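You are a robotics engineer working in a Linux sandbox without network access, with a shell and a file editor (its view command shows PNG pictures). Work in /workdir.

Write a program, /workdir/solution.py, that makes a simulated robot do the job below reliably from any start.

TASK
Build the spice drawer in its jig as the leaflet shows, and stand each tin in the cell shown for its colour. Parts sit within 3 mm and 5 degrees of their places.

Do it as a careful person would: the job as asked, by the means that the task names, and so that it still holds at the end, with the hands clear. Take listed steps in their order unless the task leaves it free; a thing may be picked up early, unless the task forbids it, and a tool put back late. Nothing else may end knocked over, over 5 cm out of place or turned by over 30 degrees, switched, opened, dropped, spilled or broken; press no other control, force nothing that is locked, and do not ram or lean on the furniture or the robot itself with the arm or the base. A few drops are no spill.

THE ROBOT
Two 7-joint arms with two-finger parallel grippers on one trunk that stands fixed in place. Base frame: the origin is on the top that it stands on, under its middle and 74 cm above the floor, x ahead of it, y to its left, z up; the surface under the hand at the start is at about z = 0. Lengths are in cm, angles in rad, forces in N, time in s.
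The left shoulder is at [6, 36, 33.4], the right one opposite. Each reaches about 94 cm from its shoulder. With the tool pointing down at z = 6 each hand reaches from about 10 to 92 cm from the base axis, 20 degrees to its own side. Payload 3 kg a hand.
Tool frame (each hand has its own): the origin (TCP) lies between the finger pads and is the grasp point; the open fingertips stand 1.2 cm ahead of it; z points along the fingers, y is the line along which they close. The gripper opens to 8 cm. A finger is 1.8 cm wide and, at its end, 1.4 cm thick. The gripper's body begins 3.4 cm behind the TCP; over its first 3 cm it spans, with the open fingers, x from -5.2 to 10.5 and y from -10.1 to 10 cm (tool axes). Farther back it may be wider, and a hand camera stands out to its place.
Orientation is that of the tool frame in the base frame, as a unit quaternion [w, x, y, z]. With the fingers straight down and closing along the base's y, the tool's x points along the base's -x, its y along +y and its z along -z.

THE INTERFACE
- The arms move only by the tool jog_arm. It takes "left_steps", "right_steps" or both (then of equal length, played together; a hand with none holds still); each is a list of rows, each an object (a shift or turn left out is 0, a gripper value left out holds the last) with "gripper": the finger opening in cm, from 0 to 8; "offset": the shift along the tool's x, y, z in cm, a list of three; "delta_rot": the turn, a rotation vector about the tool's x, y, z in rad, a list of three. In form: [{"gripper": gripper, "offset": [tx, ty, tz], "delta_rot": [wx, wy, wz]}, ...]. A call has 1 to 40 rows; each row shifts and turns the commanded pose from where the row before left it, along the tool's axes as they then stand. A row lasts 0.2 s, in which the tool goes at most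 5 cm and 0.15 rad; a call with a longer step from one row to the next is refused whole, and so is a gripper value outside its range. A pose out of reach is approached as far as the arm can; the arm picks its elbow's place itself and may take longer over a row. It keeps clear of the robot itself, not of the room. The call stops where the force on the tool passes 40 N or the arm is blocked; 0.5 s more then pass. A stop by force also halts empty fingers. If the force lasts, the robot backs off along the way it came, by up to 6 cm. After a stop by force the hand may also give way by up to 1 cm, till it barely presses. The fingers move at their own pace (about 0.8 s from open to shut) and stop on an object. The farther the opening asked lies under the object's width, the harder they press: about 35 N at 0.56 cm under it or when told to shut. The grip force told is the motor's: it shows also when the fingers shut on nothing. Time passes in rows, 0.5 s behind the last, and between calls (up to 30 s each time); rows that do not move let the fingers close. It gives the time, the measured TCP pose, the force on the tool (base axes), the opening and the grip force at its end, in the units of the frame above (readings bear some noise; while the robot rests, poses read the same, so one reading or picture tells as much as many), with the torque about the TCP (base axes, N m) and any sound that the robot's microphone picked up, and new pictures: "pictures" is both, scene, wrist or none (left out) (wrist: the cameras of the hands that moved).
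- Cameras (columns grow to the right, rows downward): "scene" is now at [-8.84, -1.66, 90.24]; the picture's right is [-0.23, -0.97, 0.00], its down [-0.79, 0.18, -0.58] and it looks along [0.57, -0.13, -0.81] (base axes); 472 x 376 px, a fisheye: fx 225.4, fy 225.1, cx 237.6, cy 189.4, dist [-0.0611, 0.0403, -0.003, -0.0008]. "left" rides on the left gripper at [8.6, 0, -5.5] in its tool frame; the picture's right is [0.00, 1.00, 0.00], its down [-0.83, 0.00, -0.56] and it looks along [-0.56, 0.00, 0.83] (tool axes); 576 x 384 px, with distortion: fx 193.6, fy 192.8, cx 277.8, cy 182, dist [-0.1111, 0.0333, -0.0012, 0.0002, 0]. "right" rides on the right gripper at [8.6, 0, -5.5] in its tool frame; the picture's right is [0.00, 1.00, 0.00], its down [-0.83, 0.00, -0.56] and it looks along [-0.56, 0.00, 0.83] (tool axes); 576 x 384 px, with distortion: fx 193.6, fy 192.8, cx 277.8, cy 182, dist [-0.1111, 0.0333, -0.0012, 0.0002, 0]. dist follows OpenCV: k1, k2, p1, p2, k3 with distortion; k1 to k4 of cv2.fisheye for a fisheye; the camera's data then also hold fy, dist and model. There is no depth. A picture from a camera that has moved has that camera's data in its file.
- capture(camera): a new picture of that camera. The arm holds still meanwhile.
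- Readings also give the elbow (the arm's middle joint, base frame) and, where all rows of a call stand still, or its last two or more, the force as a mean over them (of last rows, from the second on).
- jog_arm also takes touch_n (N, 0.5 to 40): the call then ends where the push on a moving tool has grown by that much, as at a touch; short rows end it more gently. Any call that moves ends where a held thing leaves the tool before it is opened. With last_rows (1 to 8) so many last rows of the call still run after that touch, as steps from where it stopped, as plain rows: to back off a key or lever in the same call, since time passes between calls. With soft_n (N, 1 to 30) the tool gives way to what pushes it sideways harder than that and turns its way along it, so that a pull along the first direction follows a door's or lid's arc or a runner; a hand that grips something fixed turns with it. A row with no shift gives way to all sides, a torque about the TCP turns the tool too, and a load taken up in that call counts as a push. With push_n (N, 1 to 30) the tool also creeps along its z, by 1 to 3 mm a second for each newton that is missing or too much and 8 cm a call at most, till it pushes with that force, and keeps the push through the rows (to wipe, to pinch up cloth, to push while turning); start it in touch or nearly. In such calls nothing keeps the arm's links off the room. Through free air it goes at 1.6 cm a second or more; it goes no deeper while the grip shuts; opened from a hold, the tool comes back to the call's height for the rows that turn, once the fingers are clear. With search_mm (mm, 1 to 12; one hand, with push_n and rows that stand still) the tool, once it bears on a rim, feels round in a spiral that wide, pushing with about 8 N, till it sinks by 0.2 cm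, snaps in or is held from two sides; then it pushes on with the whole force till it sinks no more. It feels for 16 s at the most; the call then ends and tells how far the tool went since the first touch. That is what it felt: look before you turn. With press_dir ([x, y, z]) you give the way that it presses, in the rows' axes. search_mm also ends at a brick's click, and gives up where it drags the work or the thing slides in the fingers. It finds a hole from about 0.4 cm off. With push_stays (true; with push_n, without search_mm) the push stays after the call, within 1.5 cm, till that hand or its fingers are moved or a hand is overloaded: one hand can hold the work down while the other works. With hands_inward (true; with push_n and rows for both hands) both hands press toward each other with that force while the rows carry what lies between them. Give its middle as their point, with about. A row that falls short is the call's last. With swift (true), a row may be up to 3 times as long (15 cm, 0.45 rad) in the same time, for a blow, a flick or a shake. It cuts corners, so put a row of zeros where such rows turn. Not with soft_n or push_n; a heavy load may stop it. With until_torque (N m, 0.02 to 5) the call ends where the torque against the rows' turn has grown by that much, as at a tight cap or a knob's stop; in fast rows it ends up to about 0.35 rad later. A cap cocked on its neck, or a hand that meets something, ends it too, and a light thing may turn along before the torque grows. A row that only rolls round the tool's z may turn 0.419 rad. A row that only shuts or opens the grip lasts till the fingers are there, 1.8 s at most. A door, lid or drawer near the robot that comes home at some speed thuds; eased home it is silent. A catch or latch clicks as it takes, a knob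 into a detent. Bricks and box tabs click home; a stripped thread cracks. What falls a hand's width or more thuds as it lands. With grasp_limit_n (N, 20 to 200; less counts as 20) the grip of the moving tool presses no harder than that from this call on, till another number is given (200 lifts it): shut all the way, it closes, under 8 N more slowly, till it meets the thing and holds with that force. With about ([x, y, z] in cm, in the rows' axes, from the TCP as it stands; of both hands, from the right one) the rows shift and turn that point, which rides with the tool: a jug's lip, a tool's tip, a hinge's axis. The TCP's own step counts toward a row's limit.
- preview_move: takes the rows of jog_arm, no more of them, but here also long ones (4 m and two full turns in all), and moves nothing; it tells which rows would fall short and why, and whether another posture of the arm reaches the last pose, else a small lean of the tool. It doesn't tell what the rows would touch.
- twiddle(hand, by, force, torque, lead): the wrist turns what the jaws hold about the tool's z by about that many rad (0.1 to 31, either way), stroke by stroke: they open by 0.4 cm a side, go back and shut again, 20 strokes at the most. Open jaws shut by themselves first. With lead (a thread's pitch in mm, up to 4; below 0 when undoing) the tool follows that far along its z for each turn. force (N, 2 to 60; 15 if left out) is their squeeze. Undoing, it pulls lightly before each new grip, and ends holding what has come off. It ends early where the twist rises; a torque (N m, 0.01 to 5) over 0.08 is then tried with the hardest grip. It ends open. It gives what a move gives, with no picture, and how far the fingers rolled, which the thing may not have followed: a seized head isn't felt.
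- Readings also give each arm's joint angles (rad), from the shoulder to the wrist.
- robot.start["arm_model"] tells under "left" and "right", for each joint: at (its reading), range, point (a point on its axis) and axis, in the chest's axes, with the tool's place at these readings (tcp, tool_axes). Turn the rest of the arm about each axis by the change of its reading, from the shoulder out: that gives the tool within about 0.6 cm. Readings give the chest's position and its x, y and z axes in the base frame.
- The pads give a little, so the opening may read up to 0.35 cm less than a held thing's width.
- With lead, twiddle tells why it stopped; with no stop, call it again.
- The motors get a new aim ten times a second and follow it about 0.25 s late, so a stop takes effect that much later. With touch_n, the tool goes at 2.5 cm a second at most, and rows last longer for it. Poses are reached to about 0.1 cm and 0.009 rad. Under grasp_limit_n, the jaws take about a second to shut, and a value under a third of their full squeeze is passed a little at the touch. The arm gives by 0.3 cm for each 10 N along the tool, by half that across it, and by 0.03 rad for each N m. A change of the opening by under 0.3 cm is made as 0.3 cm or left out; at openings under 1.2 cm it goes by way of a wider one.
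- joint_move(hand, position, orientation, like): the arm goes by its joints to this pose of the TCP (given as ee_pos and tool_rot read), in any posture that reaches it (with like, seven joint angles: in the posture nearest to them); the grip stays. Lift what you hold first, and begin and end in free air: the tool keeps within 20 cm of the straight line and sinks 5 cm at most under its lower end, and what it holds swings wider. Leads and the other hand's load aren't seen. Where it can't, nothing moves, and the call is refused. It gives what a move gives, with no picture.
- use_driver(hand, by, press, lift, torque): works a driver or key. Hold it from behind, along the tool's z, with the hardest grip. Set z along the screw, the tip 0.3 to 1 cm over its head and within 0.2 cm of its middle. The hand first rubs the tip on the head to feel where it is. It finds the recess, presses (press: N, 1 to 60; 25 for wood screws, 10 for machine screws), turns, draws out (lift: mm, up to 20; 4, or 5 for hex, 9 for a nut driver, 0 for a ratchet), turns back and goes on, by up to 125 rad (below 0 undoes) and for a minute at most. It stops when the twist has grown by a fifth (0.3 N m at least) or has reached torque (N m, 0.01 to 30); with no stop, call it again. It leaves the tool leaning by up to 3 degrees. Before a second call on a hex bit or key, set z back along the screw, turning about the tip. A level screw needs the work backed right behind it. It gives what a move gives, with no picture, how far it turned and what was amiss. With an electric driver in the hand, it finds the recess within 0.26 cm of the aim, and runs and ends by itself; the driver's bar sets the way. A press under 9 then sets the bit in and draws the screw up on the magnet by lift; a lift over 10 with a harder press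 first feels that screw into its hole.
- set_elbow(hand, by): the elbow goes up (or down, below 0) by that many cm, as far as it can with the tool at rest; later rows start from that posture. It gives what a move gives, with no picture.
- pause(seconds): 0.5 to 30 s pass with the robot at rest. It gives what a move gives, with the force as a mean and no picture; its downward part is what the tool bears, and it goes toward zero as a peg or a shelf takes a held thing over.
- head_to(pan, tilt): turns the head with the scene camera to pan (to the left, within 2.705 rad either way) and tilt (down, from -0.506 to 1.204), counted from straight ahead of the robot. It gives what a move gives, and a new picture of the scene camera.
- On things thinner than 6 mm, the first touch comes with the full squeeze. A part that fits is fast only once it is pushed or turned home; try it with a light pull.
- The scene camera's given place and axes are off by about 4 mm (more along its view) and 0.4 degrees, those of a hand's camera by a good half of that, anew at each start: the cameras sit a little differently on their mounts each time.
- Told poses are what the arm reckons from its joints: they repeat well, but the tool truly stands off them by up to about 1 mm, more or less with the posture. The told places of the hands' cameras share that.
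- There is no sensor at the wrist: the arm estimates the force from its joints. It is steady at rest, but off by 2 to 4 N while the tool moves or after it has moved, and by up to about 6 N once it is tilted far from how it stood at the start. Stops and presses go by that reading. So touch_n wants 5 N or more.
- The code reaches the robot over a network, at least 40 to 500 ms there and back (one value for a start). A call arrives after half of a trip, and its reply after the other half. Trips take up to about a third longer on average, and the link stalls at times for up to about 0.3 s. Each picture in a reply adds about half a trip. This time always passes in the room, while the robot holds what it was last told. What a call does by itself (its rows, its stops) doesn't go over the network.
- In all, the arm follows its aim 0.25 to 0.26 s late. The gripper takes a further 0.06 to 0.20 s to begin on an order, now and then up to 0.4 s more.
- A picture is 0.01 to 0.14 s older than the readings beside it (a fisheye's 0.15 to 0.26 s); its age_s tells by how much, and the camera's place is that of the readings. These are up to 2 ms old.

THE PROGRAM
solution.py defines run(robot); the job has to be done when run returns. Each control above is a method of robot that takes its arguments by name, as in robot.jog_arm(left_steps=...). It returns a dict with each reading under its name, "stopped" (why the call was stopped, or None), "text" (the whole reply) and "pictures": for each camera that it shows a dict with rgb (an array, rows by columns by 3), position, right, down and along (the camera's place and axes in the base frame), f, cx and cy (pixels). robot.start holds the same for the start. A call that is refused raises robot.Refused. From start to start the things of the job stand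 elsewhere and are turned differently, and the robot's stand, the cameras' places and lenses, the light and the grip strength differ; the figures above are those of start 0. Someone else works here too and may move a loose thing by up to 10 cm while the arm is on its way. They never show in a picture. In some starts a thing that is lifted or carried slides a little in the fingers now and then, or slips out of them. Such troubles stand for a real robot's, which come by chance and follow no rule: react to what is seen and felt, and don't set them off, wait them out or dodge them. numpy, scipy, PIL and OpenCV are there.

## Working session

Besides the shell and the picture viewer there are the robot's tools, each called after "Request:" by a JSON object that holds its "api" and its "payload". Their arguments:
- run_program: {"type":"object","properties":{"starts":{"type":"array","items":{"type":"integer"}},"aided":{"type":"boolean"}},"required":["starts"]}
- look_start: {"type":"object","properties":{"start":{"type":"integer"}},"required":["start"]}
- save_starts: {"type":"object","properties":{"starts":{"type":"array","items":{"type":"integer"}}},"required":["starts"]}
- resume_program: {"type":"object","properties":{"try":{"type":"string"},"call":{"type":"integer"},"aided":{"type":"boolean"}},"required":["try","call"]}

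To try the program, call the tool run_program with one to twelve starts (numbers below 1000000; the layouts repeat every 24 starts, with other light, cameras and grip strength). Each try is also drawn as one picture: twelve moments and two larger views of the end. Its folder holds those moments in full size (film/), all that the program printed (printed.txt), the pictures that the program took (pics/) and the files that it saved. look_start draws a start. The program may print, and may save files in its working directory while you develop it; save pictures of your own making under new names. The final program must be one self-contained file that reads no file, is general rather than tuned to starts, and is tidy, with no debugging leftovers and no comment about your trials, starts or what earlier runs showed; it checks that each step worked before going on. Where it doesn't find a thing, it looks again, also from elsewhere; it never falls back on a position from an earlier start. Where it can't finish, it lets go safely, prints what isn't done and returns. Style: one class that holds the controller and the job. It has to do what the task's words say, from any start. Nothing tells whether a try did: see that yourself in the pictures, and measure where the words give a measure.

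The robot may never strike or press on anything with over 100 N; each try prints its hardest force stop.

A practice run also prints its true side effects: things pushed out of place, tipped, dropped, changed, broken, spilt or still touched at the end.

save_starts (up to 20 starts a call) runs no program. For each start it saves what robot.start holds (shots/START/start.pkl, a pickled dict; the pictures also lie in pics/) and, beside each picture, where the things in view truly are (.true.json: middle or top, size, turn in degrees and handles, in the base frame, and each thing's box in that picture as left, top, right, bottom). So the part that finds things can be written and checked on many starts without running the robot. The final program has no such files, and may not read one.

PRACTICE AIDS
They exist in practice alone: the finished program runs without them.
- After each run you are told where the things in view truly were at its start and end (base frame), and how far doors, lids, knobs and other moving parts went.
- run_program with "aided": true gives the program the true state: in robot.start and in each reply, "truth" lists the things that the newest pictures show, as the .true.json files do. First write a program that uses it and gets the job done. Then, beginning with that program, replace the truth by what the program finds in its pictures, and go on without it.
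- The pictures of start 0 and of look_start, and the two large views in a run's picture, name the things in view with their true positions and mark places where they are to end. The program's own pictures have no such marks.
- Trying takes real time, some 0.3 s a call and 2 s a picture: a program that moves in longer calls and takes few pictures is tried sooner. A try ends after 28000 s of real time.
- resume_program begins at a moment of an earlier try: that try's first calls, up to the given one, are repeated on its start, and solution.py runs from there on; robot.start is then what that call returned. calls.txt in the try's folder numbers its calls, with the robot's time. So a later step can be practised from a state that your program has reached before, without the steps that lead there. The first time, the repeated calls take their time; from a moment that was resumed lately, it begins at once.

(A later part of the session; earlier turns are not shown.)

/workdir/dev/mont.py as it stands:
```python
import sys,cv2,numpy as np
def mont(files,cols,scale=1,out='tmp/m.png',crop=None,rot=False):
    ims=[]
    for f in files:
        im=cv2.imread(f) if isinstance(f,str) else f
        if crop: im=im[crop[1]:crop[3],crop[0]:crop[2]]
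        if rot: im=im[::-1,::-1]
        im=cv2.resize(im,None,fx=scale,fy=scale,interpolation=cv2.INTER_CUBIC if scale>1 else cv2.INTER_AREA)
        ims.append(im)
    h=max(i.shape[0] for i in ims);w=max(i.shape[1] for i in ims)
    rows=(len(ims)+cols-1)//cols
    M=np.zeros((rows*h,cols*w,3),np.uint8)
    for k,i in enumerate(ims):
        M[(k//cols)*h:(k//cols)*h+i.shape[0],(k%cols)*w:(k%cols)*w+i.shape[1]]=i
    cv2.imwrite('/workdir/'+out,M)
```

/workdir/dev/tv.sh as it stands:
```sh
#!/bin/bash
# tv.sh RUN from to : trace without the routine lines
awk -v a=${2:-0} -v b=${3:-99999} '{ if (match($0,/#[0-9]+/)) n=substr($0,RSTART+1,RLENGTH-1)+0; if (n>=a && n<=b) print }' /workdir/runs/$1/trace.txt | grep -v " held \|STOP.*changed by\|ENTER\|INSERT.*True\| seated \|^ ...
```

```bash
cd /workdir && cat src/h_boards.py
```

```text
    # ------------------------------------------------------------ boards: from the rack into the drawer

    def rack(self, board, x):
        """Suppose the board to stand upright in its lane, that far along."""
        self.put(board, make_frame(pose((x, *board.racked[1:3, 3])), self.jig, make_play(RACKED), board.shape))
        board.astray = False

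    def grip_pose(self, board, along, pitch=0.0):
        T = self.pose_of(board)
        return downward(carry(T, (along, 0, board.height - 0.6)), yaw_of(T), pitch)

    def sight_racked(self, board, along, pitch=0.0):
        """Hover over a board in the rack and see where it stands. Gives the pose to grip it in."""
        hand = self.left
        self.grip(hand, board.thick + 1.4)
        self.travel(hand, shifted(self.grip_pose(board, along, pitch), (0, 0, 4.5)), 14)
        view, x = self.look(hand), relative(board.frame)[0, 3]
        for reach in (1.5, 10):
            self.rack(board, x)
            self.stage([view], [board.frame])
            search([view], board.frame, grid([0], span(0.25, 0.05), [0], [0], [0], [0]), 1.0)
            view.bodies = [make_frame(pose(), board.frame, shape=crosswise(board.shape))]
            search([view], view.bodies[0], grid(span(reach, 0.05), [0], [0], [0], [0], [0]), 1.0, board.frame, reach / 3)
            view.bodies = [board.frame]
            fit([view], [board.frame.play])
            if found_share(board.frame) > 0.45:
                return self.grip_pose(board, along, pitch)
        self.rack(board, x)
        return self.lose(board, 'is not in its lane')

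    def draw_out(self, board):
        """Slide a board that stands too near the shoulder along its lane till the upright hand reaches it."""
        hand, along = self.left, min(board.half - 1.4, 6.5)
        lane = world(board.frame)[:3, 0]
        start = carry(world(board.frame), (board.grip, 0, 0))
        by = next(d for d in np.arange(0, 60, 0.5) if np.linalg.norm((start + d * lane)[:2] - hand.shoulder) > 31)
        if by < 0.6:
            return
        radius = polar(hand, self.grip_pose(board, along))[0]
        self.clasp(hand, board, self.sight_racked(board, along, -0.05 * max(32 - radius, 0)), board.thick)
        before = self.tool(hand)[:3, 3]
        self.slide(hand, by * lane + (0, 0, 0.1), 0.5, touch_n=15)
        board.frame.local = board.frame.local @ pose(((self.tool(hand)[:3, 3] - before) @ lane, 0, 0))
        self.release(hand, board.thick + 1.4, 4)

    def take_board(self, board):
        hand = self.left
        self.draw_out(board)
        self.clasp(hand, board, self.sight_racked(board, board.grip), board.thick)
        x, _, z = carry(inverse(self.tool(hand)), world(board.frame)[:3, 3])
        self.put(board, make_frame(pose((x, 0, z), (0, np.pi, 0)), play=make_play(HELD), shape=board.shape), hand)
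        board.lane, board.astray = self.pose_of(board), True
        view = self.look(hand)
        self.sight_held(hand, [view], [])
        board.marks = top_marks(board, view)
        self.to_height(hand, 12, 1.5)

    def sight_held(self, hand, views, built):
        """Measure the thing in the hand and what is built in the same pictures."""
        held = hand.load.frame
        self.stage(views, built)
        for view in views:
            view.bodies.append(make_frame(held.local, view.tool, held.play, held.shape))
        fit(views, [frame.play for frame in [held, hand.mount] + built + [view.tool for view in views]], (5, 4, 3, 2))

    def sits_level(self, board, view):
        """Whether the board is still level in the fingers. Notes how far it has slid down in them."""
        along, down, tilt = slip_of(board.marks, view)
        if abs(down - board.marks.slid) > 0.15:
            board.frame.local = shifted(board.frame.local, (0, 0, down - board.marks.slid))
            board.marks.slid = down
        return abs(along) < 0.22 and -0.25 < down < 0.65 and abs(tilt) < (0.035 if board.half > 10 else 0.135)

    def hosts(self, board):
        """The boards in the drawer that this one crosses."""
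        return [host for host in self.boards if host.done and abs(host.seated[:3, 0] @ board.seated[:3, 0]) < 0.5]

    def slot_pose(self, board):
        """Where a board has to stand to meet the slots of those that it crosses."""
        nominal, crossings = world(self.jig) @ board.seated, []
        for host in self.hosts(board):
            point = np.array([carry(inverse(board.seated), host.seated[:3, 3])[0], 0, 3])
            moved = inverse(nominal) @ world(host.frame) @ inverse(host.seated) @ board.seated
            crossings.append((point[0], *(carry(moved, point) - point)[:2]))
        if len(crossings) < 2:
            return nominal
        along, dx, dy = np.transpose(crossings)
        yaw, y = np.polyfit(along, dy, 1)
        return nominal @ pose((dx.mean(), y, 0), (0, 0, yaw))

    def over_slot(self, board, foot, nudge=(0, 0)):
        """The tool pose that holds the board's foot at that height, in line with its slots."""
        return self.slot_pose(board) @ pose((*nudge, foot - FLOOR)) @ inverse(relative(board.frame))

    def line_up(self, board, foot, nudge, views):
        """Bring the board's foot to that height, in line with its slots. Gives the shift that is still missing, or
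        None where the board has moved in the fingers."""
        hand, ends = self.left, grid((-board.half, board.half), [0], [0])
        for tries in range(4):
            views = views + [self.look(hand)]
            if not self.sits_level(board, views[-1]):
                return None
            self.sight_held(hand, views, self.built())
            tool, goal = world(views[-1].tool), self.over_slot(board, foot, nudge)
            miss = carry(goal @ relative(board.frame), ends) - carry(tool @ relative(board.frame), ends)
            if tries == 3 or np.all(np.abs(miss) < (0.08, 0.08, 0.25)):
                return miss.mean(0)
            above = shifted(goal, (0, 0, 0.7))
            self.jog(hand, rows_through([tool, above], 0.7) + rows_through([above, goal], 0.18))

    def enter(self, board, entry, nudge, views):
        """Line the board up over its slots and start it in them. Tells whether it went in level."""
        hand, miss = self.left, self.line_up(board, entry + 0.35, nudge, views)
        if miss is None:
            return False
        held = relative(board.frame)
        hover = shifted(self.tool(hand), miss * (0.6, 0.6, 1)) @ held
        way = [hover @ pose((x, 0, z), (0, pitch, 0)) @ inverse(held) for x, z, pitch in board.way_in]
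        return self.move(hand, *way, step=0.13, touch_n=15) and self.sits_level(board, self.look(hand))

    def insert(self, board, nudge):
        """Lower the board through its slots as far as it goes freely. Tells whether it has entered them all."""
        hand, views = self.left, []
        hover = self.over_slot(board, board.entries[0][0] + 1.2, (board.entries[0][1], 0))
        if board.half > 12:
            self.travel(hand, hover @ pose((7, 0, 0)), 15)
            views = [self.look(hand)]
            self.move(hand, hover)
        else:
            self.travel(hand, hover, 15)
        for k, (entry, shift) in enumerate(board.entries):
            if k and not self.to_height(hand, self.over_slot(board, entry + 0.35)[2, 3], 0.2, touch_n=12):
                return False
            if not self.enter(board, entry, np.add(nudge, (shift, 0)), views):
                return False
        end = self.over_slot(board, FLOOR + board.drop)[2, 3]
        self.to_height(hand, end, 0.2, touch_n=12)
        return self.tool(hand)[2, 3] < end + 0.6 or self.sits_level(board, self.look(hand))

    def press_home(self, board):
        """Press on a board with shut fingers, and feel whether its top is down where it belongs."""
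        hand = self.left
        top = self.grip_pose(board, board.grip) @ pose((0, 0, -1.8))
        self.grip(hand, 0)
        if apart(self.tool(hand), top)[0] > 6 or apart(self.tool(hand), top)[1] > 0.1:
            self.travel(hand, shifted(top, (0, 0, 5)), 12)
        self.move(hand, shifted(top, (0, 0, 3)), shifted(top, (0, 0, 0.5)), step=0.4, touch_n=12)
        for force in (12, 28):
            touched = not self.to_height(hand, top[2, 3] - 0.3 - force / 20, 0.12, touch_n=force)
            seated = touched and -0.6 < self.tool(hand)[2, 3] - top[2, 3] < 0.25
            if seated or not touched:
                break
        self.to_height(hand, 11)
        if not seated:
            self.lose(board, 'does not sit in its place')

    def seat(self, board):
        """Let go of a board that stands in its slots, and press it home."""
        held = self.holder(board)
        self.put(board, make_frame(board.seated, self.jig, make_play(SEATED), board.shape))
        if held:
            self.release(held, board.thick + 1.2, 11 - self.tool(held)[2, 3])
        self.press_home(board)
        board.done = True

    def mount_board(self, board):
        """Bring a board one step on: into its slots or, if it has gone astray, back to its lane."""
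        if board.astray:
            return self.fetch_back(board)
        self.take_board(board)
        board.tries += 1
        if not self.insert(board, NUDGES[(board.tries - 1) % len(NUDGES)]):
            raise RuntimeError(f'the {board.name} does not go into its slots')
        return self.seat(board)

    # ------------------------------------------------------------ boards: back to the rack

    def pick_up(self, board):
        hand = self.left
        for grip in islice(board_grips(hand, board, world(board.frame), self.obstacles(board, spacing=0.7)), 40):
            if self.approach(hand, board, grip.pose, grip.opening):
                self.take(hand, board, grip.pose, grip.width, grip.held)
                self.move(hand, raised(self.tool(hand), 4), step=0.4)
                return board.tried.clear()
        board.tried.clear()
        return self.lose(board, 'lies where no hand can take it')

    def pass_right(self, board):
        """Give the board's end to the right hand, which turns it upright."""
        left, right, held = self.left, self.right, relative(board.frame)
        roll = min((np.pi / 2, -np.pi / 2, np.pi), key=lambda roll: (
            HANDOVER @ pose(turn=(0, 0, roll)) @ inverse(held @ end_hold(board)))[2, 2])
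        grip = HANDOVER @ pose(turn=(0, 0, roll))
        self.travel(left, grip @ inverse(held @ end_hold(board)), 27)
        self.grip(right, 6)
        self.travel(right, HANDOVER @ pose((0, 0, -7)), 27)
        right.rolled = True
        self.move(right, self.tool(right) @ pose(turn=(0, 0, roll / 2)), grip @ pose((0, 0, -7)))
        self.clasp(right, board, grip, board.thick, grip @ pose((0, 0, -4)))
        self.put(board, make_frame(inverse(end_hold(board)), shape=board.shape), right)
        self.release(left, self.width(left) + 2, 7)
        self.unroll(right)

    def unroll(self, hand):
        """Turn a hand back about its fingers, after it was turned to take a board's end."""
        if hand.rolled:
            tool = self.tool(hand)
            roll = wrap(turn_of(inverse(HANDOVER) @ tool)[2] - 0.8) + 0.8
            self.move(hand, *[tool @ pose(turn=(0, 0, -roll * part)) for part in (0.5, 1)])
            hand.rolled = False

    def pass_left(self, board):
        """See how the right hand holds the board, and take it over by its top."""
        left, right = self.left, self.right
        self.grip(left, board.thick + 3)
        hover = shifted(self.grip_pose(board, min(board.grip, 0)), (0, 0, 5))
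        views = [self.look_from(left, hover @ pose((0, y, z)), 27) for y, z in ((9, -2), (0, 0))]
        end = make_frame(self.pose_of(board) @ pose(end_hold(board)[:3, 3]), play=make_play((0.3, 0.2, 0.3, 0.02, 0.03, 0.01)))
        body = make_frame(pose(-end_hold(board)[:3, 3]), end, shape=board.shape)
        self.stage(views, [body])
        search(views, body, grid(span(0.6, 0.2), span(0.3, 0.15), span(0.9, 0.15), [0], span(0.2, 0.01) - 0.1, [0]), 1.3, end)
        fit(views, [end.play])
        board.frame.local = inverse(self.tool(right)) @ world(body)
        local = downward((min(board.grip, 0), 0, board.height - 0.6))
        self.take(left, board, world(body) @ local, board.thick, inverse(local))
        self.grip(right, 6)
        self.move(right, self.tool(right) @ pose((0, 0, -7)), step=2)

    def put_back(self, board):
        """Stand the held board in its lane again, which levels it."""
        hand, lane = self.left, world(self.jig) @ board.racked if board.lane is None else board.lane
        self.make_room_for(hand)
        if self.tool(hand)[2, 3] < 14:
            self.to_height(hand, 14, 0.4)
        for along in (0, 3, 6):
            goal = lane @ pose((along, 0, 0)) @ inverse(relative(board.frame))
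            if way := self.way_to(hand, shifted(goal, (0, 0, 6.5)), then=[goal]):
                break
        self.follow(hand, way)

        def lower(aside):
            over = shifted(goal, aside * lane[:3, 1])
            self.move(hand, shifted(over, (0, 0, self.tool(hand)[2, 3] - over[2, 3] + 0.6)), step=0.3)
            self.move(hand, shifted(over, (0, 0, -1)), step=0.2, touch_n=10)
            return self.tool(hand)[2, 3] - over[2, 3]

        heights = {}
        for aside in (0, 0.15, -0.15, 0.3, -0.3):
            heights[aside] = lower(aside)
            if heights[aside] < max(0.5, max(heights.values()) - 0.8):
                break
            self.to_height(hand, goal[2, 3] + heights[aside] + 1.2, 0.4)
        else:
            if lower(min(heights, key=heights.get)) > max(heights.values()) - 0.8:
                raise RuntimeError(f'the {board.name} does not go into its lane')
        self.rack(board, (inverse(world(self.jig)) @ self.pose_of(board))[0, 3])
        self.release(hand, board.thick + 1.2)

    def fetch_back(self, board):
        """Bring a board back to its lane, unless it has fallen right into its slots."""
        if not self.holder(board):
            offs = [inverse(world(self.jig) @ board.seated) @ world(board.frame) @ twin for twin in board.twins]
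            if any(np.abs(off[:3, 3]).max() < 0.6 and np.linalg.norm(turn_of(off)) < 0.2 for off in offs):
                return self.seat(board)
            self.pick_up(board)
        if self.left.load and relative(board.frame)[2, 2] > -0.75:
            self.pass_right(board)
        if self.right.load:
            self.pass_left(board)
        self.put_back(board)
        for host in self.hosts(board):
            self.press_home(host)
```

```bash
cd /workdir && cat src/i_tins.py src/d_tins.py src/e_leaflet.py; cat dev/spy.py dev/chaos.py dev/drops.py
```

```text
    # ------------------------------------------------------------ tins

    def cell_of(self, tin):
        return carry(world(self.jig), (*tin.cell, FLOOR))

    def rests(self, hand, hold, spot, cloud, most):
        """The poses in which the hand has room to set a tin down on that spot."""
        room = TIGHT if spot[2] > FLOOR / 2 else ROOMY
        return grips_about(hand, pose(spot), hold.rest, cloud, hold.width + room.slack, room.gap, most)

    def tin_grips(self, tin, *spared):
        """The hands, holds, grips and openings that have room at a tin; first those that will do in its cell too."""
        T, cloud = world(tin.frame), self.obstacles(tin, *spared, spacing=0.7)
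        first = TIGHT if T[2, 3] > FLOOR / 2 else ROOMY
        plans = [(most, first, CAP_HOLDS, True) for most in (0.35, 0.6) if stands(T)]
        plans += product((0.6, 1.15), (ROOMY, TIGHT), (CAP_HOLDS, BODY_HOLDS), [False])
        for most, room, holds, direct in plans:
            for hold, hand in product(holds, sorted(self.hands[::-1], key=lambda hand: hand.parked)):
                if not direct or next(self.rests(hand, hold, self.cell_of(tin), cloud, most), None) is not None:
                    opening = min(hold.width + room.slack, 8)
                    for grip in islice(grips_about(hand, T, hold.local, cloud, opening, room.gap, most), 6):
                        yield hand, hold, grip, opening

    def go_to_tin(self, tin):
        """Bring a hand over the tin. Gives hand and grip, or None."""
        for hand, tin.hold, grip, opening in self.tin_grips(tin):
            if self.approach(hand, tin, grip, opening):
                return hand, grip
        return tin.tried.clear()

    def blocker(self, tin):
        """The loose tin that is most in the way at this one, if any is near."""
        gaps = [(apart(world(t.frame), world(tin.frame))[0], t) for t in self.tins if t is not tin and t.frame and not t.done]
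        near = [t for gap, t in sorted(gaps, key=lambda entry: entry[0]) if gap < 16]
        return max(near, key=lambda t: len(list(islice(self.tin_grips(tin, t), 8))), default=None)

    def free_spots(self, tin):
        """Places on the table beside the jig from which an upright hand can take the tin on to its cell."""
        spots = carry(world(self.jig), grid(np.arange(-6, 22, 2), np.arange(-50, -24, 2), [0]))
        gaps = cKDTree(self.obstacles()[:, :2]).query(spots[:, :2])[0]
        cell = pose(self.cell_of(tin))
        hands = [hand for hand in self.hands if strain(hand, from_polar(hand, *polar(hand, cell)[:2], 7)) < 0.7]
        return [spots[k] for k in np.argsort(-gaps) if gaps[k] > 4.5
                and any(35 < np.linalg.norm(spots[k, :2] - hand.shoulder) < 72 for hand in hands)]

    def sight_tin(self, hand, tin, reach, built=()):
        """See exactly where a tin stands that is thought to be under the hand."""
        view, foot = self.look(hand), world(tin.frame)[:3, 3]
        tin.frame = make_frame(pose(foot), play=make_play((0.3, 0.3, 0.05, 0, 0, 0)), shape=TIN)
        self.stage([view], [tin.frame], NEAR_TIN)
        search([view], view.bodies[0], grid(span(reach, 0.1), span(reach, 0.1), [0], [0], [0], [0]), 1.0, tin.frame)
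        self.stage([view], [tin.frame, *built], NEAR_TIN)
        fit([view], [frame.play for frame in (tin.frame, *built)], (3, 2))
        self.stage([view], [tin.frame], NEAR_TIN)
        tin.merit = edge_merit([view])
        if tin.merit < 0.3:
            tin.frame = make_frame(pose(foot), shape=TIN)
            self.lose(tin, 'is not where it stood')
        note_colours(view, tin)
        return (world(tin.frame)[:3, 3] - foot) * (1, 1, 0)

    def carry_tin(self, hand, tin, spots):
        """Carry the held tin over the first of these spots at which its hold will do. Gives that spot."""
        cloud = self.obstacles(spacing=0.7)
        options = ((spot, rest) for spot in spots for rest in islice(self.rests(hand, tin.hold, spot, cloud, 0.9), 3))
        for spot, rest in islice(options, 24):
            if way := self.way_to(hand, shifted(rest, (0, 0, 6.5)), 16.5, 6, [rest]):
                self.follow(hand, way)
                return spot
        raise RuntimeError(f'the {tin.name} cannot be carried anywhere')

    def set_tin(self, hand, tin, spot):
        """Set the held tin down on the spot beneath it: its cell, or one on the table."""
        level, in_cell = self.tool(hand), spot[2] > FLOOR / 2
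        if in_cell:
            view = self.look(hand)
            self.stage([view], self.built())
            view.screens.append(make_frame(tin.frame.local, view.tool, shape=TIN))
            fit([view], [frame.play for frame in self.built()])
            spot = self.cell_of(tin)
        goal = shifted(level, spot - (level @ tin.frame.local @ tin.hold.local @ inverse(tin.hold.rest))[:3, 3])
        self.move(hand, shifted(goal, (0, 0, 6)), step=0.25)
        if self.move(hand, shifted(goal, (0, 0, 1.2)), step=0.5, touch_n=10):
            self.move(hand, shifted(goal, (0, 0, -0.9)), step=0.2, touch_n=7)
        if self.tool(hand)[2, 3] > goal[2, 3] + 1.5:
            self.move(hand, level, step=1)
            raise RuntimeError(f'the {tin.name} does not come down on its place')
        self.put(tin, make_frame(pose(spot) if tin.hold.stands else self.pose_of(tin), shape=TIN))
        tin.tried.clear()
        self.release(hand, tin.hold.width + (TIGHT if in_cell else ROOMY).slack)
        if not tin.hold.stands:
            self.lose(tin, 'lies on the table and may have rolled')

    def centre_tin(self, hand, tin):
        """See that the tin under the hand stands in the middle of its cell, and shift it there if not."""
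        for _ in range(4):
            self.sight_tin(hand, tin, 0.5, self.built())
            foot = world(tin.frame)[:3, 3]
            miss = (self.cell_of(tin) - foot) * (1, 1, 0)
            tin.done = np.linalg.norm(miss) < 0.2
            if tin.done:
                return tin.tried.clear()
            grip = pose(foot, (0, 0, yaw_of(self.tool(hand)))) @ tin.hold.local
            self.take(hand, tin, grip, tin.hold.width, inverse(tin.hold.local))
            self.move(hand, *[shifted(self.tool(hand), miss * part + (0, 0, up)) for part, up in
                              ((0, 0.4), (1, 0.6), (1, -0.2))], step=0.15, touch_n=10)
            self.put(tin, make_frame(pose(self.cell_of(tin)), shape=TIN))
            self.release(hand, tin.hold.width + TIGHT.slack)
        raise RuntimeError(f'the {tin.name} does not stay in the middle of its cell')

    def move_tin(self, tin, aside=False):
        """Bring a tin one step on: into its cell or, if that can't be or isn't wanted yet, to a free spot."""
        hand, spots = self.holder(tin), self.free_spots(tin)
        if hand:
            spots = spots[tin.steps % 3 * 5:] or spots
        else:
            found, T = self.go_to_tin(tin), world(tin.frame)
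            if not found:
                near = None if aside else self.blocker(tin)
                if not near:
                    self.lose(tin, 'is where no hand can take it')
                return self.move_tin(near, aside=True)
            hand, grip = found
            if stands(T) and np.linalg.norm(T[:3, 3] - self.cell_of(tin)) < 0.8:
                return self.centre_tin(hand, tin)
            if stands(T):
                grip, spots = shifted(grip, self.sight_tin(hand, tin, 1.6)), [self.cell_of(tin)][aside:] + spots
            self.take(hand, tin, grip, tin.hold.width, inverse(tin.hold.local))
            if not stands(T):
                self.move(hand, raised(self.tool(hand), 5), step=0.6)
        spot = self.carry_tin(hand, tin, spots)
        self.set_tin(hand, tin, spot)
        if spot[2] > FLOOR / 2:
            self.centre_tin(hand, tin)

    def inspect(self):
        """Look over the filled drawer. A tin that doesn't show in the middle of its cell isn't done."""
        views = self.look_around(carry(world(self.jig), (11, 0, 0)))
        frames = [make_frame(pose(self.cell_of(tin)), play=make_play((0.3, 0.3, 0, 0, 0, 0)), shape=TIN) for tin in self.tins]
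        for tin, frame in zip(self.tins, frames):
            self.put(tin, frame)
        self.stage(views, frames + self.built())
        fit(views, [frame.play for frame in frames + self.built() + [view.tool for view in views]], (5, 4, 3, 2))
        for k, tin in enumerate(self.tins):
            tin.merit = found_share(*[view.bodies[k] for view in views])
            tin.done = np.linalg.norm((world(tin.frame)[:3, 3] - self.cell_of(tin))[:2]) < 0.22 and tin.merit > 0.3

    # ------------------------------------------------------------ the whole

    def attempt(self, step, *arguments):
        """Take a step. Tells whether it went well, and prints why not."""
        try:
            step(*arguments)
        except (RuntimeError, self.robot.Refused) as trouble:
            print(f'Trouble: {trouble}.')
            return False
        return True

    def work(self):
        """Work on what is in hand or lost, else on the first thing that isn't done. Tells whether all get done."""
        things = self.boards + self.tins
        while thing := next(iter([t for t in things if self.holder(t) or not t.frame] + [t for t in things if not t.done]), None):
            thing.steps += 1
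            if thing.steps > MOST_STEPS:
                return False
            self.attempt(self.unroll, self.right)
            self.attempt(self.locate if not thing.frame else self.move_tin if thing.shape is TIN else self.mount_board, thing)
        return True

    def clear_away(self, hand):
        """Park a hand. What it still holds is first lowered till it rests on something."""
        if hand.load:
            self.to_height(hand, 2, 0.3, touch_n=8)
            self.put(hand.load, None)
            self.release(hand, self.width(hand) + 1.5, 8)
        self.park(hand)

    def run(self):
        if any(self.attempt(self.survey, aside) for aside in (0, 5, -4)) and self.work():
            self.attempt(self.inspect)
            self.work()
        for hand in sorted(self.hands, key=lambda hand: hand.parked):
            self.attempt(self.clear_away, hand)
        missing = [thing.name for thing in self.boards + self.tins if not thing.done]
        print('Not done: ' + ', '.join(missing) + '.' if missing else 'The drawer is built and filled.')


def run(robot):
    Job(robot).run()

# ---------------------------------------------------------------- tins

TIN_TOP, TIN_RADIUS, CAP_RADIUS = 6.9, 2.3, 1.9


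def ring(radius, z, angles):
    return np.c_[radius * np.cos(angles), radius * np.sin(angles), np.full(len(angles), z)]


def tin_shape(step, *arcs):
    """The edges that a tin shows to an eye in the direction of its x: its outline, and arcs (radius, height, middle,
    half angle) of its rims."""
    points, axes = [], []
    for radius, z, middle, half in arcs:
        for angles in np.array_split(middle + span(half, step / radius), round(half * 1.3)):
            points.append(ring(radius, z, angles))
            axes.append(ring(1, 0, angles + np.pi / 2))
    for radius, z, half in ((TIN_RADIUS, 2.5, 1.9), (CAP_RADIUS, 6.05, 0.5)):
        for y in (-radius, radius):
            points.append(grid([0], [y], z + span(half, step)))
            axes.append(np.tile([0, 0, 1.0], (len(points[-1]), 1)))
    blocks = [[(-r * a, r * a), (-r * b, r * b), (0.05, top)] for r, top in ((TIN_RADIUS, 4.7), (CAP_RADIUS, 6.85))
              for a, b in ((0.88, 0.35), (0.35, 0.88), (0.67, 0.67))]
    lines = np.repeat(np.arange(len(points)), [len(p) for p in points])
    return Record(points=np.concatenate(points), axes=np.concatenate(axes), lines=lines, blocks=np.array(blocks))


TIN, ROUGH_TIN = (tin_shape(step, (1.87, TIN_TOP, 0, 3.1), (TIN_RADIUS, 0, 0, 1)) for step in (0.2, 0.9))
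NEAR_TIN = tin_shape(0.2, (1.87, 6.8, np.pi, 2))
FALLEN_TIN = tin_shape(0.2, (1.85, 6.85, 0, 3.1), (2.25, 0.05, 0, 3.1))
TIN_SURFACE = np.concatenate([ring(radius, z, span(3, 0.3)) for radius, z in (
    (1, 0), (TIN_RADIUS, 0), (TIN_RADIUS, 1.2), (TIN_RADIUS, 2.4), (TIN_RADIUS, 3.6), (TIN_RADIUS, 4.8),
    (CAP_RADIUS, 6), (CAP_RADIUS, TIN_TOP), (0.8, TIN_TOP))])


def make_tin(name, cell):
    """A tin with its cell, its colours as seen so far, and the grips that were tried on it where it stands."""
    return Record(name=name, shape=TIN, height=TIN_TOP, cell=cell, colours=np.zeros((0, 3)), hold=None, tried=[],
                  frame=None, lost=None, steps=0, done=False)


def stands(T):
    return T[2, 2] > 0.99


def tidied(T):
    """A tin's measured pose with its y level, and set upright and on the table or the drawer's floor if it nearly is."""
    x, y, z = T[:3, 2]
    if stands(T):
        foot = carry(T, (0, 0, TIN_TOP / 2)) - (0, 0, TIN_TOP / 2)
        return pose((*foot[:2], next((level for level in (0, FLOOR) if abs(foot[2] - level) < 0.4), foot[2])))
    return pose(T[:3, 3], (0, 0, np.arctan2(y, x))) @ pose(turn=(0, np.arccos(z) if z > -0.99 else np.pi, 0))


def facing(view, tin, shape=TIN):
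    """The tin as a body for this view."""
    x, y, _ = carry(inverse(world(tin)), eye_of(view))
    return make_frame(pose(turn=(0, 0, np.arctan2(y, x))), tin, shape=shape)


def turned_to(eye, feet, vectors):
    """Vectors of the tin's shape, turned as the eye sees them on a tin at each of these feet."""
    way = eye[:2] - feet[:, :2]
    c, s = (way / np.linalg.norm(way, axis=1, keepdims=True).clip(1e-6)).T[:, :, None]
    x, y, z = vectors.T
    return np.stack([c * x - s * y, s * x + c * y, z + 0 * c], -1)


def tin_scores(view, feet):
    """How well a tin standing at each foot point would suit the picture; nan where its cap is out of sight."""
    eye, slopes = eye_of(view), slopes_of(view, 1.0)
    seen = np.flatnonzero(np.all([sees(view, feet + p) for p in ring(2, TIN_TOP, np.arange(4) * np.pi / 2)], 0))
    scores = np.full(len(feet), np.nan)
    rim = ROUGH_TIN.points[:, 2] == TIN_TOP
    for part in np.array_split(seen, 1 + len(seen) // 8000):
        points = turned_to(eye, feet[part], ROUGH_TIN.points) + feet[part, None]
        shown = support(view, points, turned_to(eye, feet[part], ROUGH_TIN.axes), slopes)
        slant = (np.linalg.norm(eye[:2] - feet[part, :2], axis=1) / (eye[2] - 3) * 1.5).clip(0, 1) / 2
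        scores[part] = shown[:, rim].mean(1) * (1 - slant) + shown[:, ~rim].mean(1) * slant
    return scores


def tin_map(views, xs, ys):
    """A grid of foot points, and how well a tin at each would suit all these views."""
    feet = grid(xs, ys, [0])
    scores = np.array([tin_scores(view, feet) for view in views]).reshape(len(views), len(xs), len(ys))
    seen = ~np.isnan(scores)
    scores = maximum_filter(np.nan_to_num(scores), (1, 3, 3))
    return feet, cv2.GaussianBlur(((scores * seen).sum(0) + 0.15) / (seen.sum(0) + 1), (0, 0), 0.7).ravel()


def peaks(feet, scores, count):
    """The best few foot points, no two closer than tins can stand, with their scores."""
    scores, found = scores.copy(), []
    for _ in range(count):
        found.append((feet[scores.argmax()], scores.max()))
        scores[np.linalg.norm(feet - found[-1][0], axis=1) < 4.4] = -1
    return found


def colours_on(view, tin, heights):
    """The colours that show on a tin's cap, and at these heights on its side."""
    angles = span(0.8, 0.1)
    points = carry(world(facing(view, tin)), np.concatenate(
        [ring(TIN_RADIUS + 0.05, z, angles) for z in heights] + [ring(CAP_RADIUS + 0.05, 6.1, angles)]))
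    return sample(view.rgb, project(view, points[sees(view, points)]))


def tin_colour(view, tin):
    """The median colour of the unlabelled bands of a tin's side, or nan where too little of them shows."""
    colours = colours_on(view, tin, (0.6, 3.9, 4.2))
    return np.median(colours, 0) if len(colours) > 25 else np.full(3, np.nan)


def note_colours(view, tin):
    points = carry(world(tin.frame), ring(1.4, TIN_TOP, span(3, 0.2)))
    tin.colours = np.r_[tin.colours, colours_on(view, tin.frame, (0.6, 1.4, 2.2, 3, 3.8, 4.3)),
                        sample(view.rgb, project(view, points[sees(view, points)]))]


# ---------------------------------------------------------------- the leaflet
# It leans back behind the jig. Its last panel shows the drawer from above, a coloured disc in each cell.

PAGE = make_shape([(0, 0.2, -21.1, 21.1, 0.35, 30.9)], spacing=0.5)
PAGE_LEAN = 0.52
PANEL = np.array([0, -10.1, 5.2])
CELLS = [(x, y) for x in (14.3, 8.3) for y in (12, 6, 0, -6, -12)]


def disc_colours(view, page):
    """The colour that the panel shows in each cell, sampled where the grid of discs is most colourful."""
    discs = PANEL + [(0, 0.273 * y, 0.28 * (x - 8.4)) for x, y in CELLS]
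    spots = grid([0], span(0.9, 0.06), span(1.1, 0.06))[:, None, None] + discs[:, None] + ring(0.3, 0, range(6))[:, ::-1]
    colours = sample(view.rgb, project(view, carry(world(page), spots))).mean(2)
    logs = np.log(colours + 12)
    return colours[(logs - logs.mean(2, keepdims=True)).var(1).sum(1).argmax()]


def tints(colours):
    """From the colours of some things in some views (nan if unseen): their tints, free of each view's cast."""
    logs = np.log(np.array(colours, float) + 12)
    casts = np.zeros((len(logs), 1, 3))
    for _ in range(10):
        own = np.nanmean(logs - casts, 0)
        casts = np.nanmean(logs - own, 1, keepdims=True)
    own -= own.mean(0)
    light = own.mean(1, keepdims=True)
    return np.c_[(own - light) / (np.std(own - light) + 0.01), 0.5 * light / (np.std(light) + 0.1)]


# ---- development wrapper
import pickle, traceback, time as _time, sys as _sys
np.set_printoptions(precision=2, suppress=True, linewidth=200)
LAST = [0]
_slip_of = slip_of
def slip_of(m, v):
    LAST[0] = _slip_of(m, v); return LAST[0]
MERIT = [0]
_edge_merit = edge_merit
def edge_merit(v):
    MERIT[0] = _edge_merit(v); return MERIT[0]
TROUBLES = []
def attempt(self, step, *a):
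    try: step(*a)
    except (RuntimeError, self.robot.Refused) as e:
        print('#%d TROUBLE' % self.robot.n, e, 'merit %.2f' % MERIT[0]); TROUBLES.append('#%d %s' % (self.robot.n, str(e)[4:].replace('for cell ', '').replace('divider ', '')[:32])); return False
    return True
Job.attempt = attempt
class Spy:
    def __init__(s, robot):
        s.r = robot; s.start = robot.start; s.Refused = robot.Refused; s.log = []; s.n = 0; s.truth = None
    def __getattr__(s, name):
        def call(**kw):
            s.n += 1
            try: r = getattr(s.r, name)(**kw)
            except s.Refused as e:
                s.log.append((name, kw, str(e))); print('  REFUSED', name, e); raise
            s.log.append((name, kw, r))
            if 'truth' in r: s.truth = r['truth']
            if name == 'preview_move' and 'fall short' in r['text']: print('  #%d preview' % s.n, r['text'].split('(', 1)[1][:70])
            if r.get('stopped'):
                h = 'left' if 'left_steps' in kw else 'right'
                print('  #%d STOP' % s.n, r['stopped'][:110], r.get(h + '_ee_pos'), r.get(h + '_wrist_force'))
            if 'sound' in r['text'] or 'heard' in r['text']: print('  #%d SOUND' % s.n, [l for l in r['text'].split('\n') if 'sound' in l or 'heard' in l])
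            return r
        return call
def trace(job, spy):
    def wrap_(name, after):
        f = getattr(job, name)
        def g(*a, **k):
            r = f(*a, **k)
            try: after(r, *a, **k)
            except Exception: traceback.print_exc(file=_sys.stdout)
            return r
        setattr(job, name, g)
    def off(f): return np.r_[f.play.off[:3], 100 * f.play.off[3:]]
    def vec(T): return np.r_[T[:3, 3], 100 * turn_of(T)]
    def mnt(h): return vec(inverse(h.told) @ relative(h.mount))
    def truth(p):
        if not spy.truth: return ''
        t = min(spy.truth, key=lambda t: np.linalg.norm(np.array(t['centre'][:2]) - p[:2]))
        return 'T %s %s y%s t%s %s' % (t['name'][:7], t['centre'], t['yaw'], t['tilt'], t['foot_top_z'])
    H = {
     'survey': lambda r, a: print('#%d survey jig' % spy.n, world(job.jig)[:2, 3], '%.4f' % yaw_of(world(job.jig)), 'page', world(job.page.parent)[:2, 3], 'L', mnt(job.left), 'R', mnt(job.right), '\n   tins', *[world(t.frame)[:2, 3].round(1) for t in job.tins]),
     'sight_racked': lambda r, b, *a: print('#%d ==' % spy.n, b.name, 'racked', world(b.frame)[:3, 3], off(b.frame), 'share %.2f' % found_share(b.frame), truth(world(b.frame)[:3, 3])),
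     'sight_held': lambda r, h, V, B: print('  #%d held' % spy.n, len(V), off(h.load.frame)[[0, 2, 4]], 'mnt', off(h.mount)[:3], 'jig', off(job.jig), 'sh %.2f' % found_share(*B), 'tcp', job.tool(h)[:3, 3],
          *(['miss', vec(inverse(job.slot_pose(h.load)) @ world(V[-1].bodies[-1]))] if hasattr(h.load, 'seated') and B else [])),
     'sits_level': lambda r, b, v: None if r and not np.any(np.abs(LAST[0]) > (.11, .11, .015)) else print('     #%d slip %s' % (spy.n, r), LAST[0], 'tcp', job.tool(job.left)[:3, 3], '' if r else '!!'),
     'approach': lambda r, h, t, g, o: r and print('#%d PLAN' % spy.n, t.name, world(t.frame)[:3, 3], h.name, polar(h, g), 'open %.1f strain %.2f' % (o, strain(h, g)), len(t.tried)),
     'take': lambda r, h, t, g, w, held: print('  #%d took' % spy.n, h.name, 'w', job.width(h), 'tool in thing', vec(inverse(t.frame.local))),
     'carry_tin': lambda r, h, t, S: print('  #%d over' % spy.n, r, polar(h, job.tool(h))),
     'sight_tin': lambda r, h, t, e, *a: print('  #%d tin' % spy.n, h.name, world(t.frame)[:3, 3], 'moved', r[:2], 'merit %.2f' % MERIT[0], 'inJ', carry(inverse(world(job.jig)), world(t.frame)[:3, 3])[:2] - t.cell if a else '', truth(world(t.frame)[:3, 3])),
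     'match_around': lambda r, t, p: print('#%d MATCH' % spy.n, t.name, p, 'merit %.2f' % r[1], (r[0] @ middle_of(t))[:3, 3], 'yaw %.0f tilt %.0f' % (np.degrees(yaw_of(r[0])), np.degrees(np.arccos(r[0][2, 2]))), truth((r[0] @ middle_of(t))[:3, 3])),
     'pass_right': lambda r, b: print('  #%d PASSED right' % spy.n, job.width(job.right), truth((job.pose_of(b) @ middle_of(b))[:3, 3])),
     'pass_left': lambda r, b: print('  #%d PASSED left' % spy.n, (job.pose_of(b) @ middle_of(b))[:3, 3], 'pitch %.1f' % np.degrees(job.pose_of(b)[2, 0]), truth((job.pose_of(b) @ middle_of(b))[:3, 3])),
     'put_back': lambda r, b: print('  #%d PUT BACK' % spy.n, world(b.frame)[:3, 3], truth(world(b.frame)[:3, 3])),
     'inspect': lambda r: print('#%d INSPECT' % spy.n, *['%d:%.2f' % (t.done, np.linalg.norm((world(t.frame)[:3, 3] - job.cell_of(t))[:2])) for t in job.tins]),
     'insert': lambda r, b, n: print('  #%d INSERT' % spy.n, b.name, n, r),
     'enter': lambda r, b, e, n, V: print('  #%d ENTER' % spy.n, b.name, e, n, r, job.now['left_wrist_force']),
     'press_home': lambda r, b: print('  #%d seated' % spy.n, b.name, truth(world(b.frame)[:3, 3]), 't', job.now['time_s']),
    }
    for k, v in H.items():
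        if hasattr(job, k): wrap_(k, v)
def run(robot):
    import contextlib, io
    live = not isinstance(robot, Spy); spy = Spy(robot) if live else robot
    job = Job(spy); trace(job, spy); t0 = _time.process_time(); globals()['JOB'] = job
    out = open('trace.txt', 'w', buffering=1) if live else _sys.stdout
    last = ''
    with contextlib.redirect_stdout(out):
        try: globals().get('script', Job.run)(job)
        except Exception as e: traceback.print_exc(file=_sys.stdout); last = repr(e)
    print('END', sum(t.done for t in job.boards), sum(t.done for t in job.tins), 'cpu %.0f' % (_time.process_time() - t0), last, *TROUBLES[:12], sep='|')
    if live:
        for name, kw, r in spy.log:
            if isinstance(r, dict):
                for p in r.get('pictures', {}).values(): p['rgb'] = cv2.imencode('.png', p['rgb'])[1]
        pickle.dump((robot.start, spy.log), open('log.pkl', 'wb'))
def script(job):
    rng = rng_of(job); plan = {}
    for k in (rng.choice([0, 1, 2, 2]), rng.choice([3, 4]), rng.choice([5, 6, 7, 8])):
        plan[job.boards[k].name] = int(rng.integers(4, {0: 12, 1: 18, 2: 25, 3: 25, 4: 25}.get(k, 19)))
    for k in rng.permutation(10)[:2]: plan[job.tins[k].name] = int(rng.integers(1, 18))
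    print(plan); Dropper(job, plan); globals()['MOST_STEPS'] = 9; Job.run(job)
class Dropper:
    """dev only: lets go of the load after so many rows"""
    def __init__(s, job, plan):
        s.job = job; s.plan = plan; s.jog = job.jog; job.jog = s
    def __call__(s, hand, rows, **o):
        name = hand.load and hand.load.name
        if name in s.plan and 'offset' in rows[0] and 'touch_n' not in o:
            if s.plan[name] < len(rows):
                i = s.plan.pop(name); w = s.job.width(hand)
                rows = [dict(r) for r in rows[:i + 2]]; rows[i]['gripper'] = min(w + 1.2, 8)
                load, hand.load = hand.load, None
                s.jog(hand, rows); print('#%d DROP' % s.job.robot.n, name, s.job.tool(hand)[:3, 3]); hand.load = load
                s.job.robot.pause(seconds=1); s.jog(hand, [{'gripper': 0.0}])
                raise RuntimeError('not dropped')
            s.plan[name] -= len(rows)
        return s.jog(hand, rows, **o)
def rng_of(job):
    return np.random.default_rng(int(abs(job.now['left_ee_pos'][0] * 1000 + job.now['right_ee_pos'][1] * 37) + job.now['pictures']['scene']['rgb'].sum()) % 99991)
```

```bash
cd /workdir && dev/tv.sh 028_start26 640 800 | head -70; ls runs/028_start26 runs/028_start26/film | head -40
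```

```text
 #640 took right w 3.71 tool in thing [-0.06 0. 6.88 -0. -259.16 -0.]
 #642 over [44.31 18.91 0.8] [66.95 0.96 14.38 2.18 -0.55 -0.01]
 #649 tin right [44.05 18.89 0.79] moved [-0.16 -0.] merit 0.64 inJ [-0.16 -0.08] T paprika [44.1, 18.8, 4.3] y47.0 t0 [0.8, 7.7]
#653 PLAN tin2 [59.32 -24.72 -0.] right [54.51 0.21 6.6 0.49 0. 0.] open 5.6 strain 0.00 1
 #654 tin right [59.44 -24.56 0.03] moved [0.12 0.15] merit 0.74 inJ T sage ti [59.5, -24.5, 3.5] y-97.0 t0 [0.0, 6.9]
 #657 took right w 3.71 tool in thing [-0.01 0. 6.65 0. 314.16 0.]
 #659 SOUND ['heard: thud']
#659 DROP tin2 [50.76 -18.88 16.42]
#661 TROUBLE the tin2 has slipped out of the fingers merit 0.74
#674 MATCH tin2 [50.8 -18.88] merit 0.82 [57.73 -25.41 2.26] yaw 171 tilt 90 T sage ti [57.9, -25.4, 2.3] y-99.0 t90 [-0.3, 4.9]
 #683 STOP stopped in row 11 (right hand): the force on the tool passed its limit at 46 N (the readings are from after th [65.26, -10.4, 24.52] [-4.7, -1.1, -0.8]
#683 TROUBLE the right arm was stopped on its way merit 0.48
#696 MATCH tin2 [50.8 -18.88] merit 0.84 [57.73 -25.41 2.3] yaw -9 tilt 90 T sage ti [57.9, -25.4, 2.3] y-99.0 t90 [-0.3, 4.9]
 #705 STOP stopped in row 11 (right hand): the force on the tool passed its limit at 56 N (the readings are from after th [65.04, -10.63, 24.43] [-4.6, -0.9, 4.2]
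#705 TROUBLE the right arm was stopped on its way merit 0.48
 #708 STOP stopped in row 6 (right hand): the force on the tool passed its limit at 44 N (the readings are from after the [52.9, -15.99, 26.11] [-3.8, -2.6, -0.4]
#708 TROUBLE the right arm was stopped on its way merit 0.48
#721 MATCH tin2 [50.8 -18.88] merit 0.83 [57.71 -25.43 2.27] yaw -10 tilt 90 T sage ti [57.9, -25.4, 2.3] y-99.0 t90 [-0.3, 4.9]
 #730 STOP stopped in row 10 (right hand): the force on the tool passed its limit at 45 N (the readings are from after th [64.89, -10.52, 24.4] [-5.1, -1.6, 1.8]
#730 TROUBLE the right arm was stopped on its way merit 0.47
 #733 STOP stopped in row 9 (right hand): the force on the tool passed its limit at 42 N (the readings are from after the [51.88, -19.45, 25.38] [-2.9, -2.7, -0.2]
#733 TROUBLE the right arm was stopped on its way merit 0.47
 #745 STOP stopped in row 10 (right hand): the force on the tool passed its limit at 40 N (the readings are from after th [62.63, -19.67, 26.17] [-3.0, -0.7, -1.7]
#745 TROUBLE the right arm was stopped on its way merit 0.47
#749 TROUBLE the right hand does not get to its goal merit 0.47
 #752 STOP stopped in row 2 (right hand): the force on the tool passed its limit at 46 N (the readings are from after the [55.8, -29.36, 22.04] [-1.3, -0.9, 11.4]
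#752 TROUBLE the right arm was stopped on its way merit 0.47
Not done: tin2, tin for cell 3, tin for cell 4, tin for cell 5, tin for cell 6, tin for cell 7, tin for cell 8, tin for cell 9, tin for cell 10.
runs/028_start26:
calls.txt
film
film.png
log.pkl
pics
printed.txt
solution.py
trace.txt

runs/028_start26/film:
00_0s.png
01_32s.png
02_78s.png
03_137s.png
04_196s.png
05_281s.png
06_397s.png
07_546s.png
08_716s.png
09_883s.png
10_1036s.png
11_1200s.png
```

```bash
cd /workdir && cat dev/lg.py dev/sh.py dev/kin.py; cat dev/rp.py
```

```text
"""python dev/lg.py RUN a b [truth-substring]"""
import pickle,sys
st,log=pickle.load(open(f'/workdir/runs/{sys.argv[1]}/log.pkl','rb'))
for k in range(int(sys.argv[2])-1,min(len(log),int(sys.argv[3]))):
    n,kw,r=log[k]; h='right' if 'right_steps' in kw or kw.get('camera')=='right' else 'left'
    a=' '.join(f'{a}={b}' if not isinstance(b,list) else f'{a[0]}x{len(b)}'+(str(b[0]) if 'gripper' in b[0] else '') for a,b in kw.items())
    if not isinstance(r,dict) or n!='jog_arm': print(k+1,n,a)
    else: print(k+1,a,'t',r['time_s'],r[h+'_ee_pos'],'F',r[h+'_wrist_force'],'M',r[h+'_torque'],'w',r[h+'_width'],(r['stopped'] or '')[11:70])
    if len(sys.argv)>4 and isinstance(r,dict) and n=='jog_arm':
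        for t in r.get('truth',[]):
            if sys.argv[4] in t['name']: print('       ',t['name'],t['centre'],t['yaw'],t['tilt'],t['foot_top_z'])
"""python dev/sh.py RUN scale cols call call ... : montage of raw pictures by call number"""
import sys,pickle,cv2,numpy as np; sys.path.insert(0,'/workdir/dev')
from mont import mont
st,log=pickle.load(open(f'/workdir/runs/{sys.argv[1]}/log.pkl','rb')); ims=[]
for k in sys.argv[4:]:
    for cam,p in log[int(k)-1][2]['pictures'].items():
        im=cv2.imdecode(p['rgb'],1)[...,::-1]
        im=np.ascontiguousarray(im if cam=='scene' else im[::-1,::-1])
        cv2.putText(im,k,(5,20),0,.6,(0,255,255),2); ims.append(im)
mont(ims,int(sys.argv[3]),float(sys.argv[2]))
import sys; sys.path.insert(0,'/workdir/dev')
from lib import *
class Kin:
    def __init__(s,m,chest=(0,0,33.4)):
        s.at=np.array(m['at']); s.lo,s.hi=np.array(m['range']).T
        s.pt=np.array(m['point'])+chest; s.ax=np.array(m['axis']); s.ax/=np.linalg.norm(s.ax,axis=1,keepdims=True)
        s.tcp=np.array(m['tcp'])+chest; s.R0=Rot.from_matrix(np.array(m['tool_axes']).T).as_matrix()
    def fk(s,q):
        R=np.eye(3);t=np.zeros(3);P=[];A=[]
        E=Rot.from_rotvec(s.ax*(q-s.at)[:,None]).as_matrix()
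        for i in range(7):
            P.append(R@s.pt[i]+t);A.append(R@s.ax[i])
            t=t+R@(s.pt[i]-E[i]@s.pt[i]);R=R@E[i]
        return R@s.tcp+t,R@s.R0,np.array(P),np.array(A)
    def ik(s,p,R,q,fix=None,it=60):
        q=np.array(q,float)
        for _ in range(it):
            p1,R1,P,A=s.fk(q)
            e=np.r_[(p-p1)/30,Rot.from_matrix(R@R1.T).as_rotvec()]
            if np.abs(e).max()<1e-4: return q
            J=np.r_[np.cross(A,p1-P).T/30,A.T]
            if fix is not None: J[:,fix]=0
            dq=J.T@np.linalg.solve(J@J.T+1e-4*np.eye(6),e)
            q+=dq*min(1,0.4/np.abs(dq).max())
        return None
    def margin(s,q): return np.minimum(q-s.lo,s.hi-q)
if __name__=='__main__':
    d=pickle.load(open('/workdir/shots/0/start.pkl','rb'))
    K=Kin(d['arm_model']['left'])
    np.set_printoptions(precision=2,suppress=True,linewidth=150)
    print(K.fk(np.array([-1.107,-1.005,1.672,3.032,1.573,0.962,-2.525]))[:2])
    rng=np.random.default_rng(0)
    for p,R in [([26.3,37,3.4],down()),([26.3,37,12],down()),([31.3,37,3.4],down()),([31.3,37,12],down()),([26.3,37,3.4],down(0,-15)),([26.3,37,12],down(0,-15)),([32.5,26,12],down()),([33.6,18.5,12],down())]:
        S=[]
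        for k in range(150):
            q=K.ik(np.array(p),R,rng.uniform(K.lo,K.hi))
            if q is None: continue
            q=(q-(K.lo+K.hi)/2+np.pi)%(2*np.pi)-np.pi+(K.lo+K.hi)/2
            if K.margin(q).min()>0.0: S.append((K.margin(q).min(),q))
        S.sort(key=lambda x:-x[0])
        print(p,len(S))
        for m,q in S[::max(1,len(S)//8)]: print('   ',round(m,2),q,K.fk(q)[2][3],K.fk(q)[2][4])
"""offline replay: python -i rp.py RUN [stop_call]; replies are matched by order and kind"""
exec(open('/workdir/dev/ft.py').read())
exec(compile(open('/workdir/dev/spy.py').read(),'spy.py','exec'))
class Done(BaseException): pass
class Tape:
    class Refused(Exception): pass
    def __init__(s,run,stop=10**9):
        s.start,s.log=pickle.load(open(f'/workdir/runs/{run}/log.pkl','rb')); s.k=0; s.stop=stop
    def __getattr__(s,name):
        def call(**kw):
            if s.k>=min(len(s.log),s.stop): raise Done()
            n,_,r=s.log[s.k]
            if n!=name:
                print('DIVERGED at',s.k+1,n,name); raise Done()
            s.k+=1
            if isinstance(r,str): raise s.Refused(r)
            for p in r.get('pictures',{}).values():
                if p['rgb'].ndim<3: p['rgb']=cv2.imdecode(p['rgb'],1)
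            return r
        return call
FITS=[]
_fit=fit
def fit(views,plays,*a,**k):
    _fit(views,plays,*a,**k)
    if SNAP: FITS.append((SPY.n,[overlay(v,SNAP[0]) for v in views[-2:]]) if SPY.n>=SNAP[1] else (SPY.n,[]))
SNAP=None
def replay(name,stop=10**9,snap=None):
    global SPY,SNAP
    SNAP=snap; FITS.clear(); SPY=Spy(Tape(name,stop))
    try: run(SPY)
    except Done: pass
    return JOB
if sys.argv[0].endswith('rp.py'):
    replay(sys.argv[1],int(sys.argv[2]) if len(sys.argv)>2 else 10**9)
```

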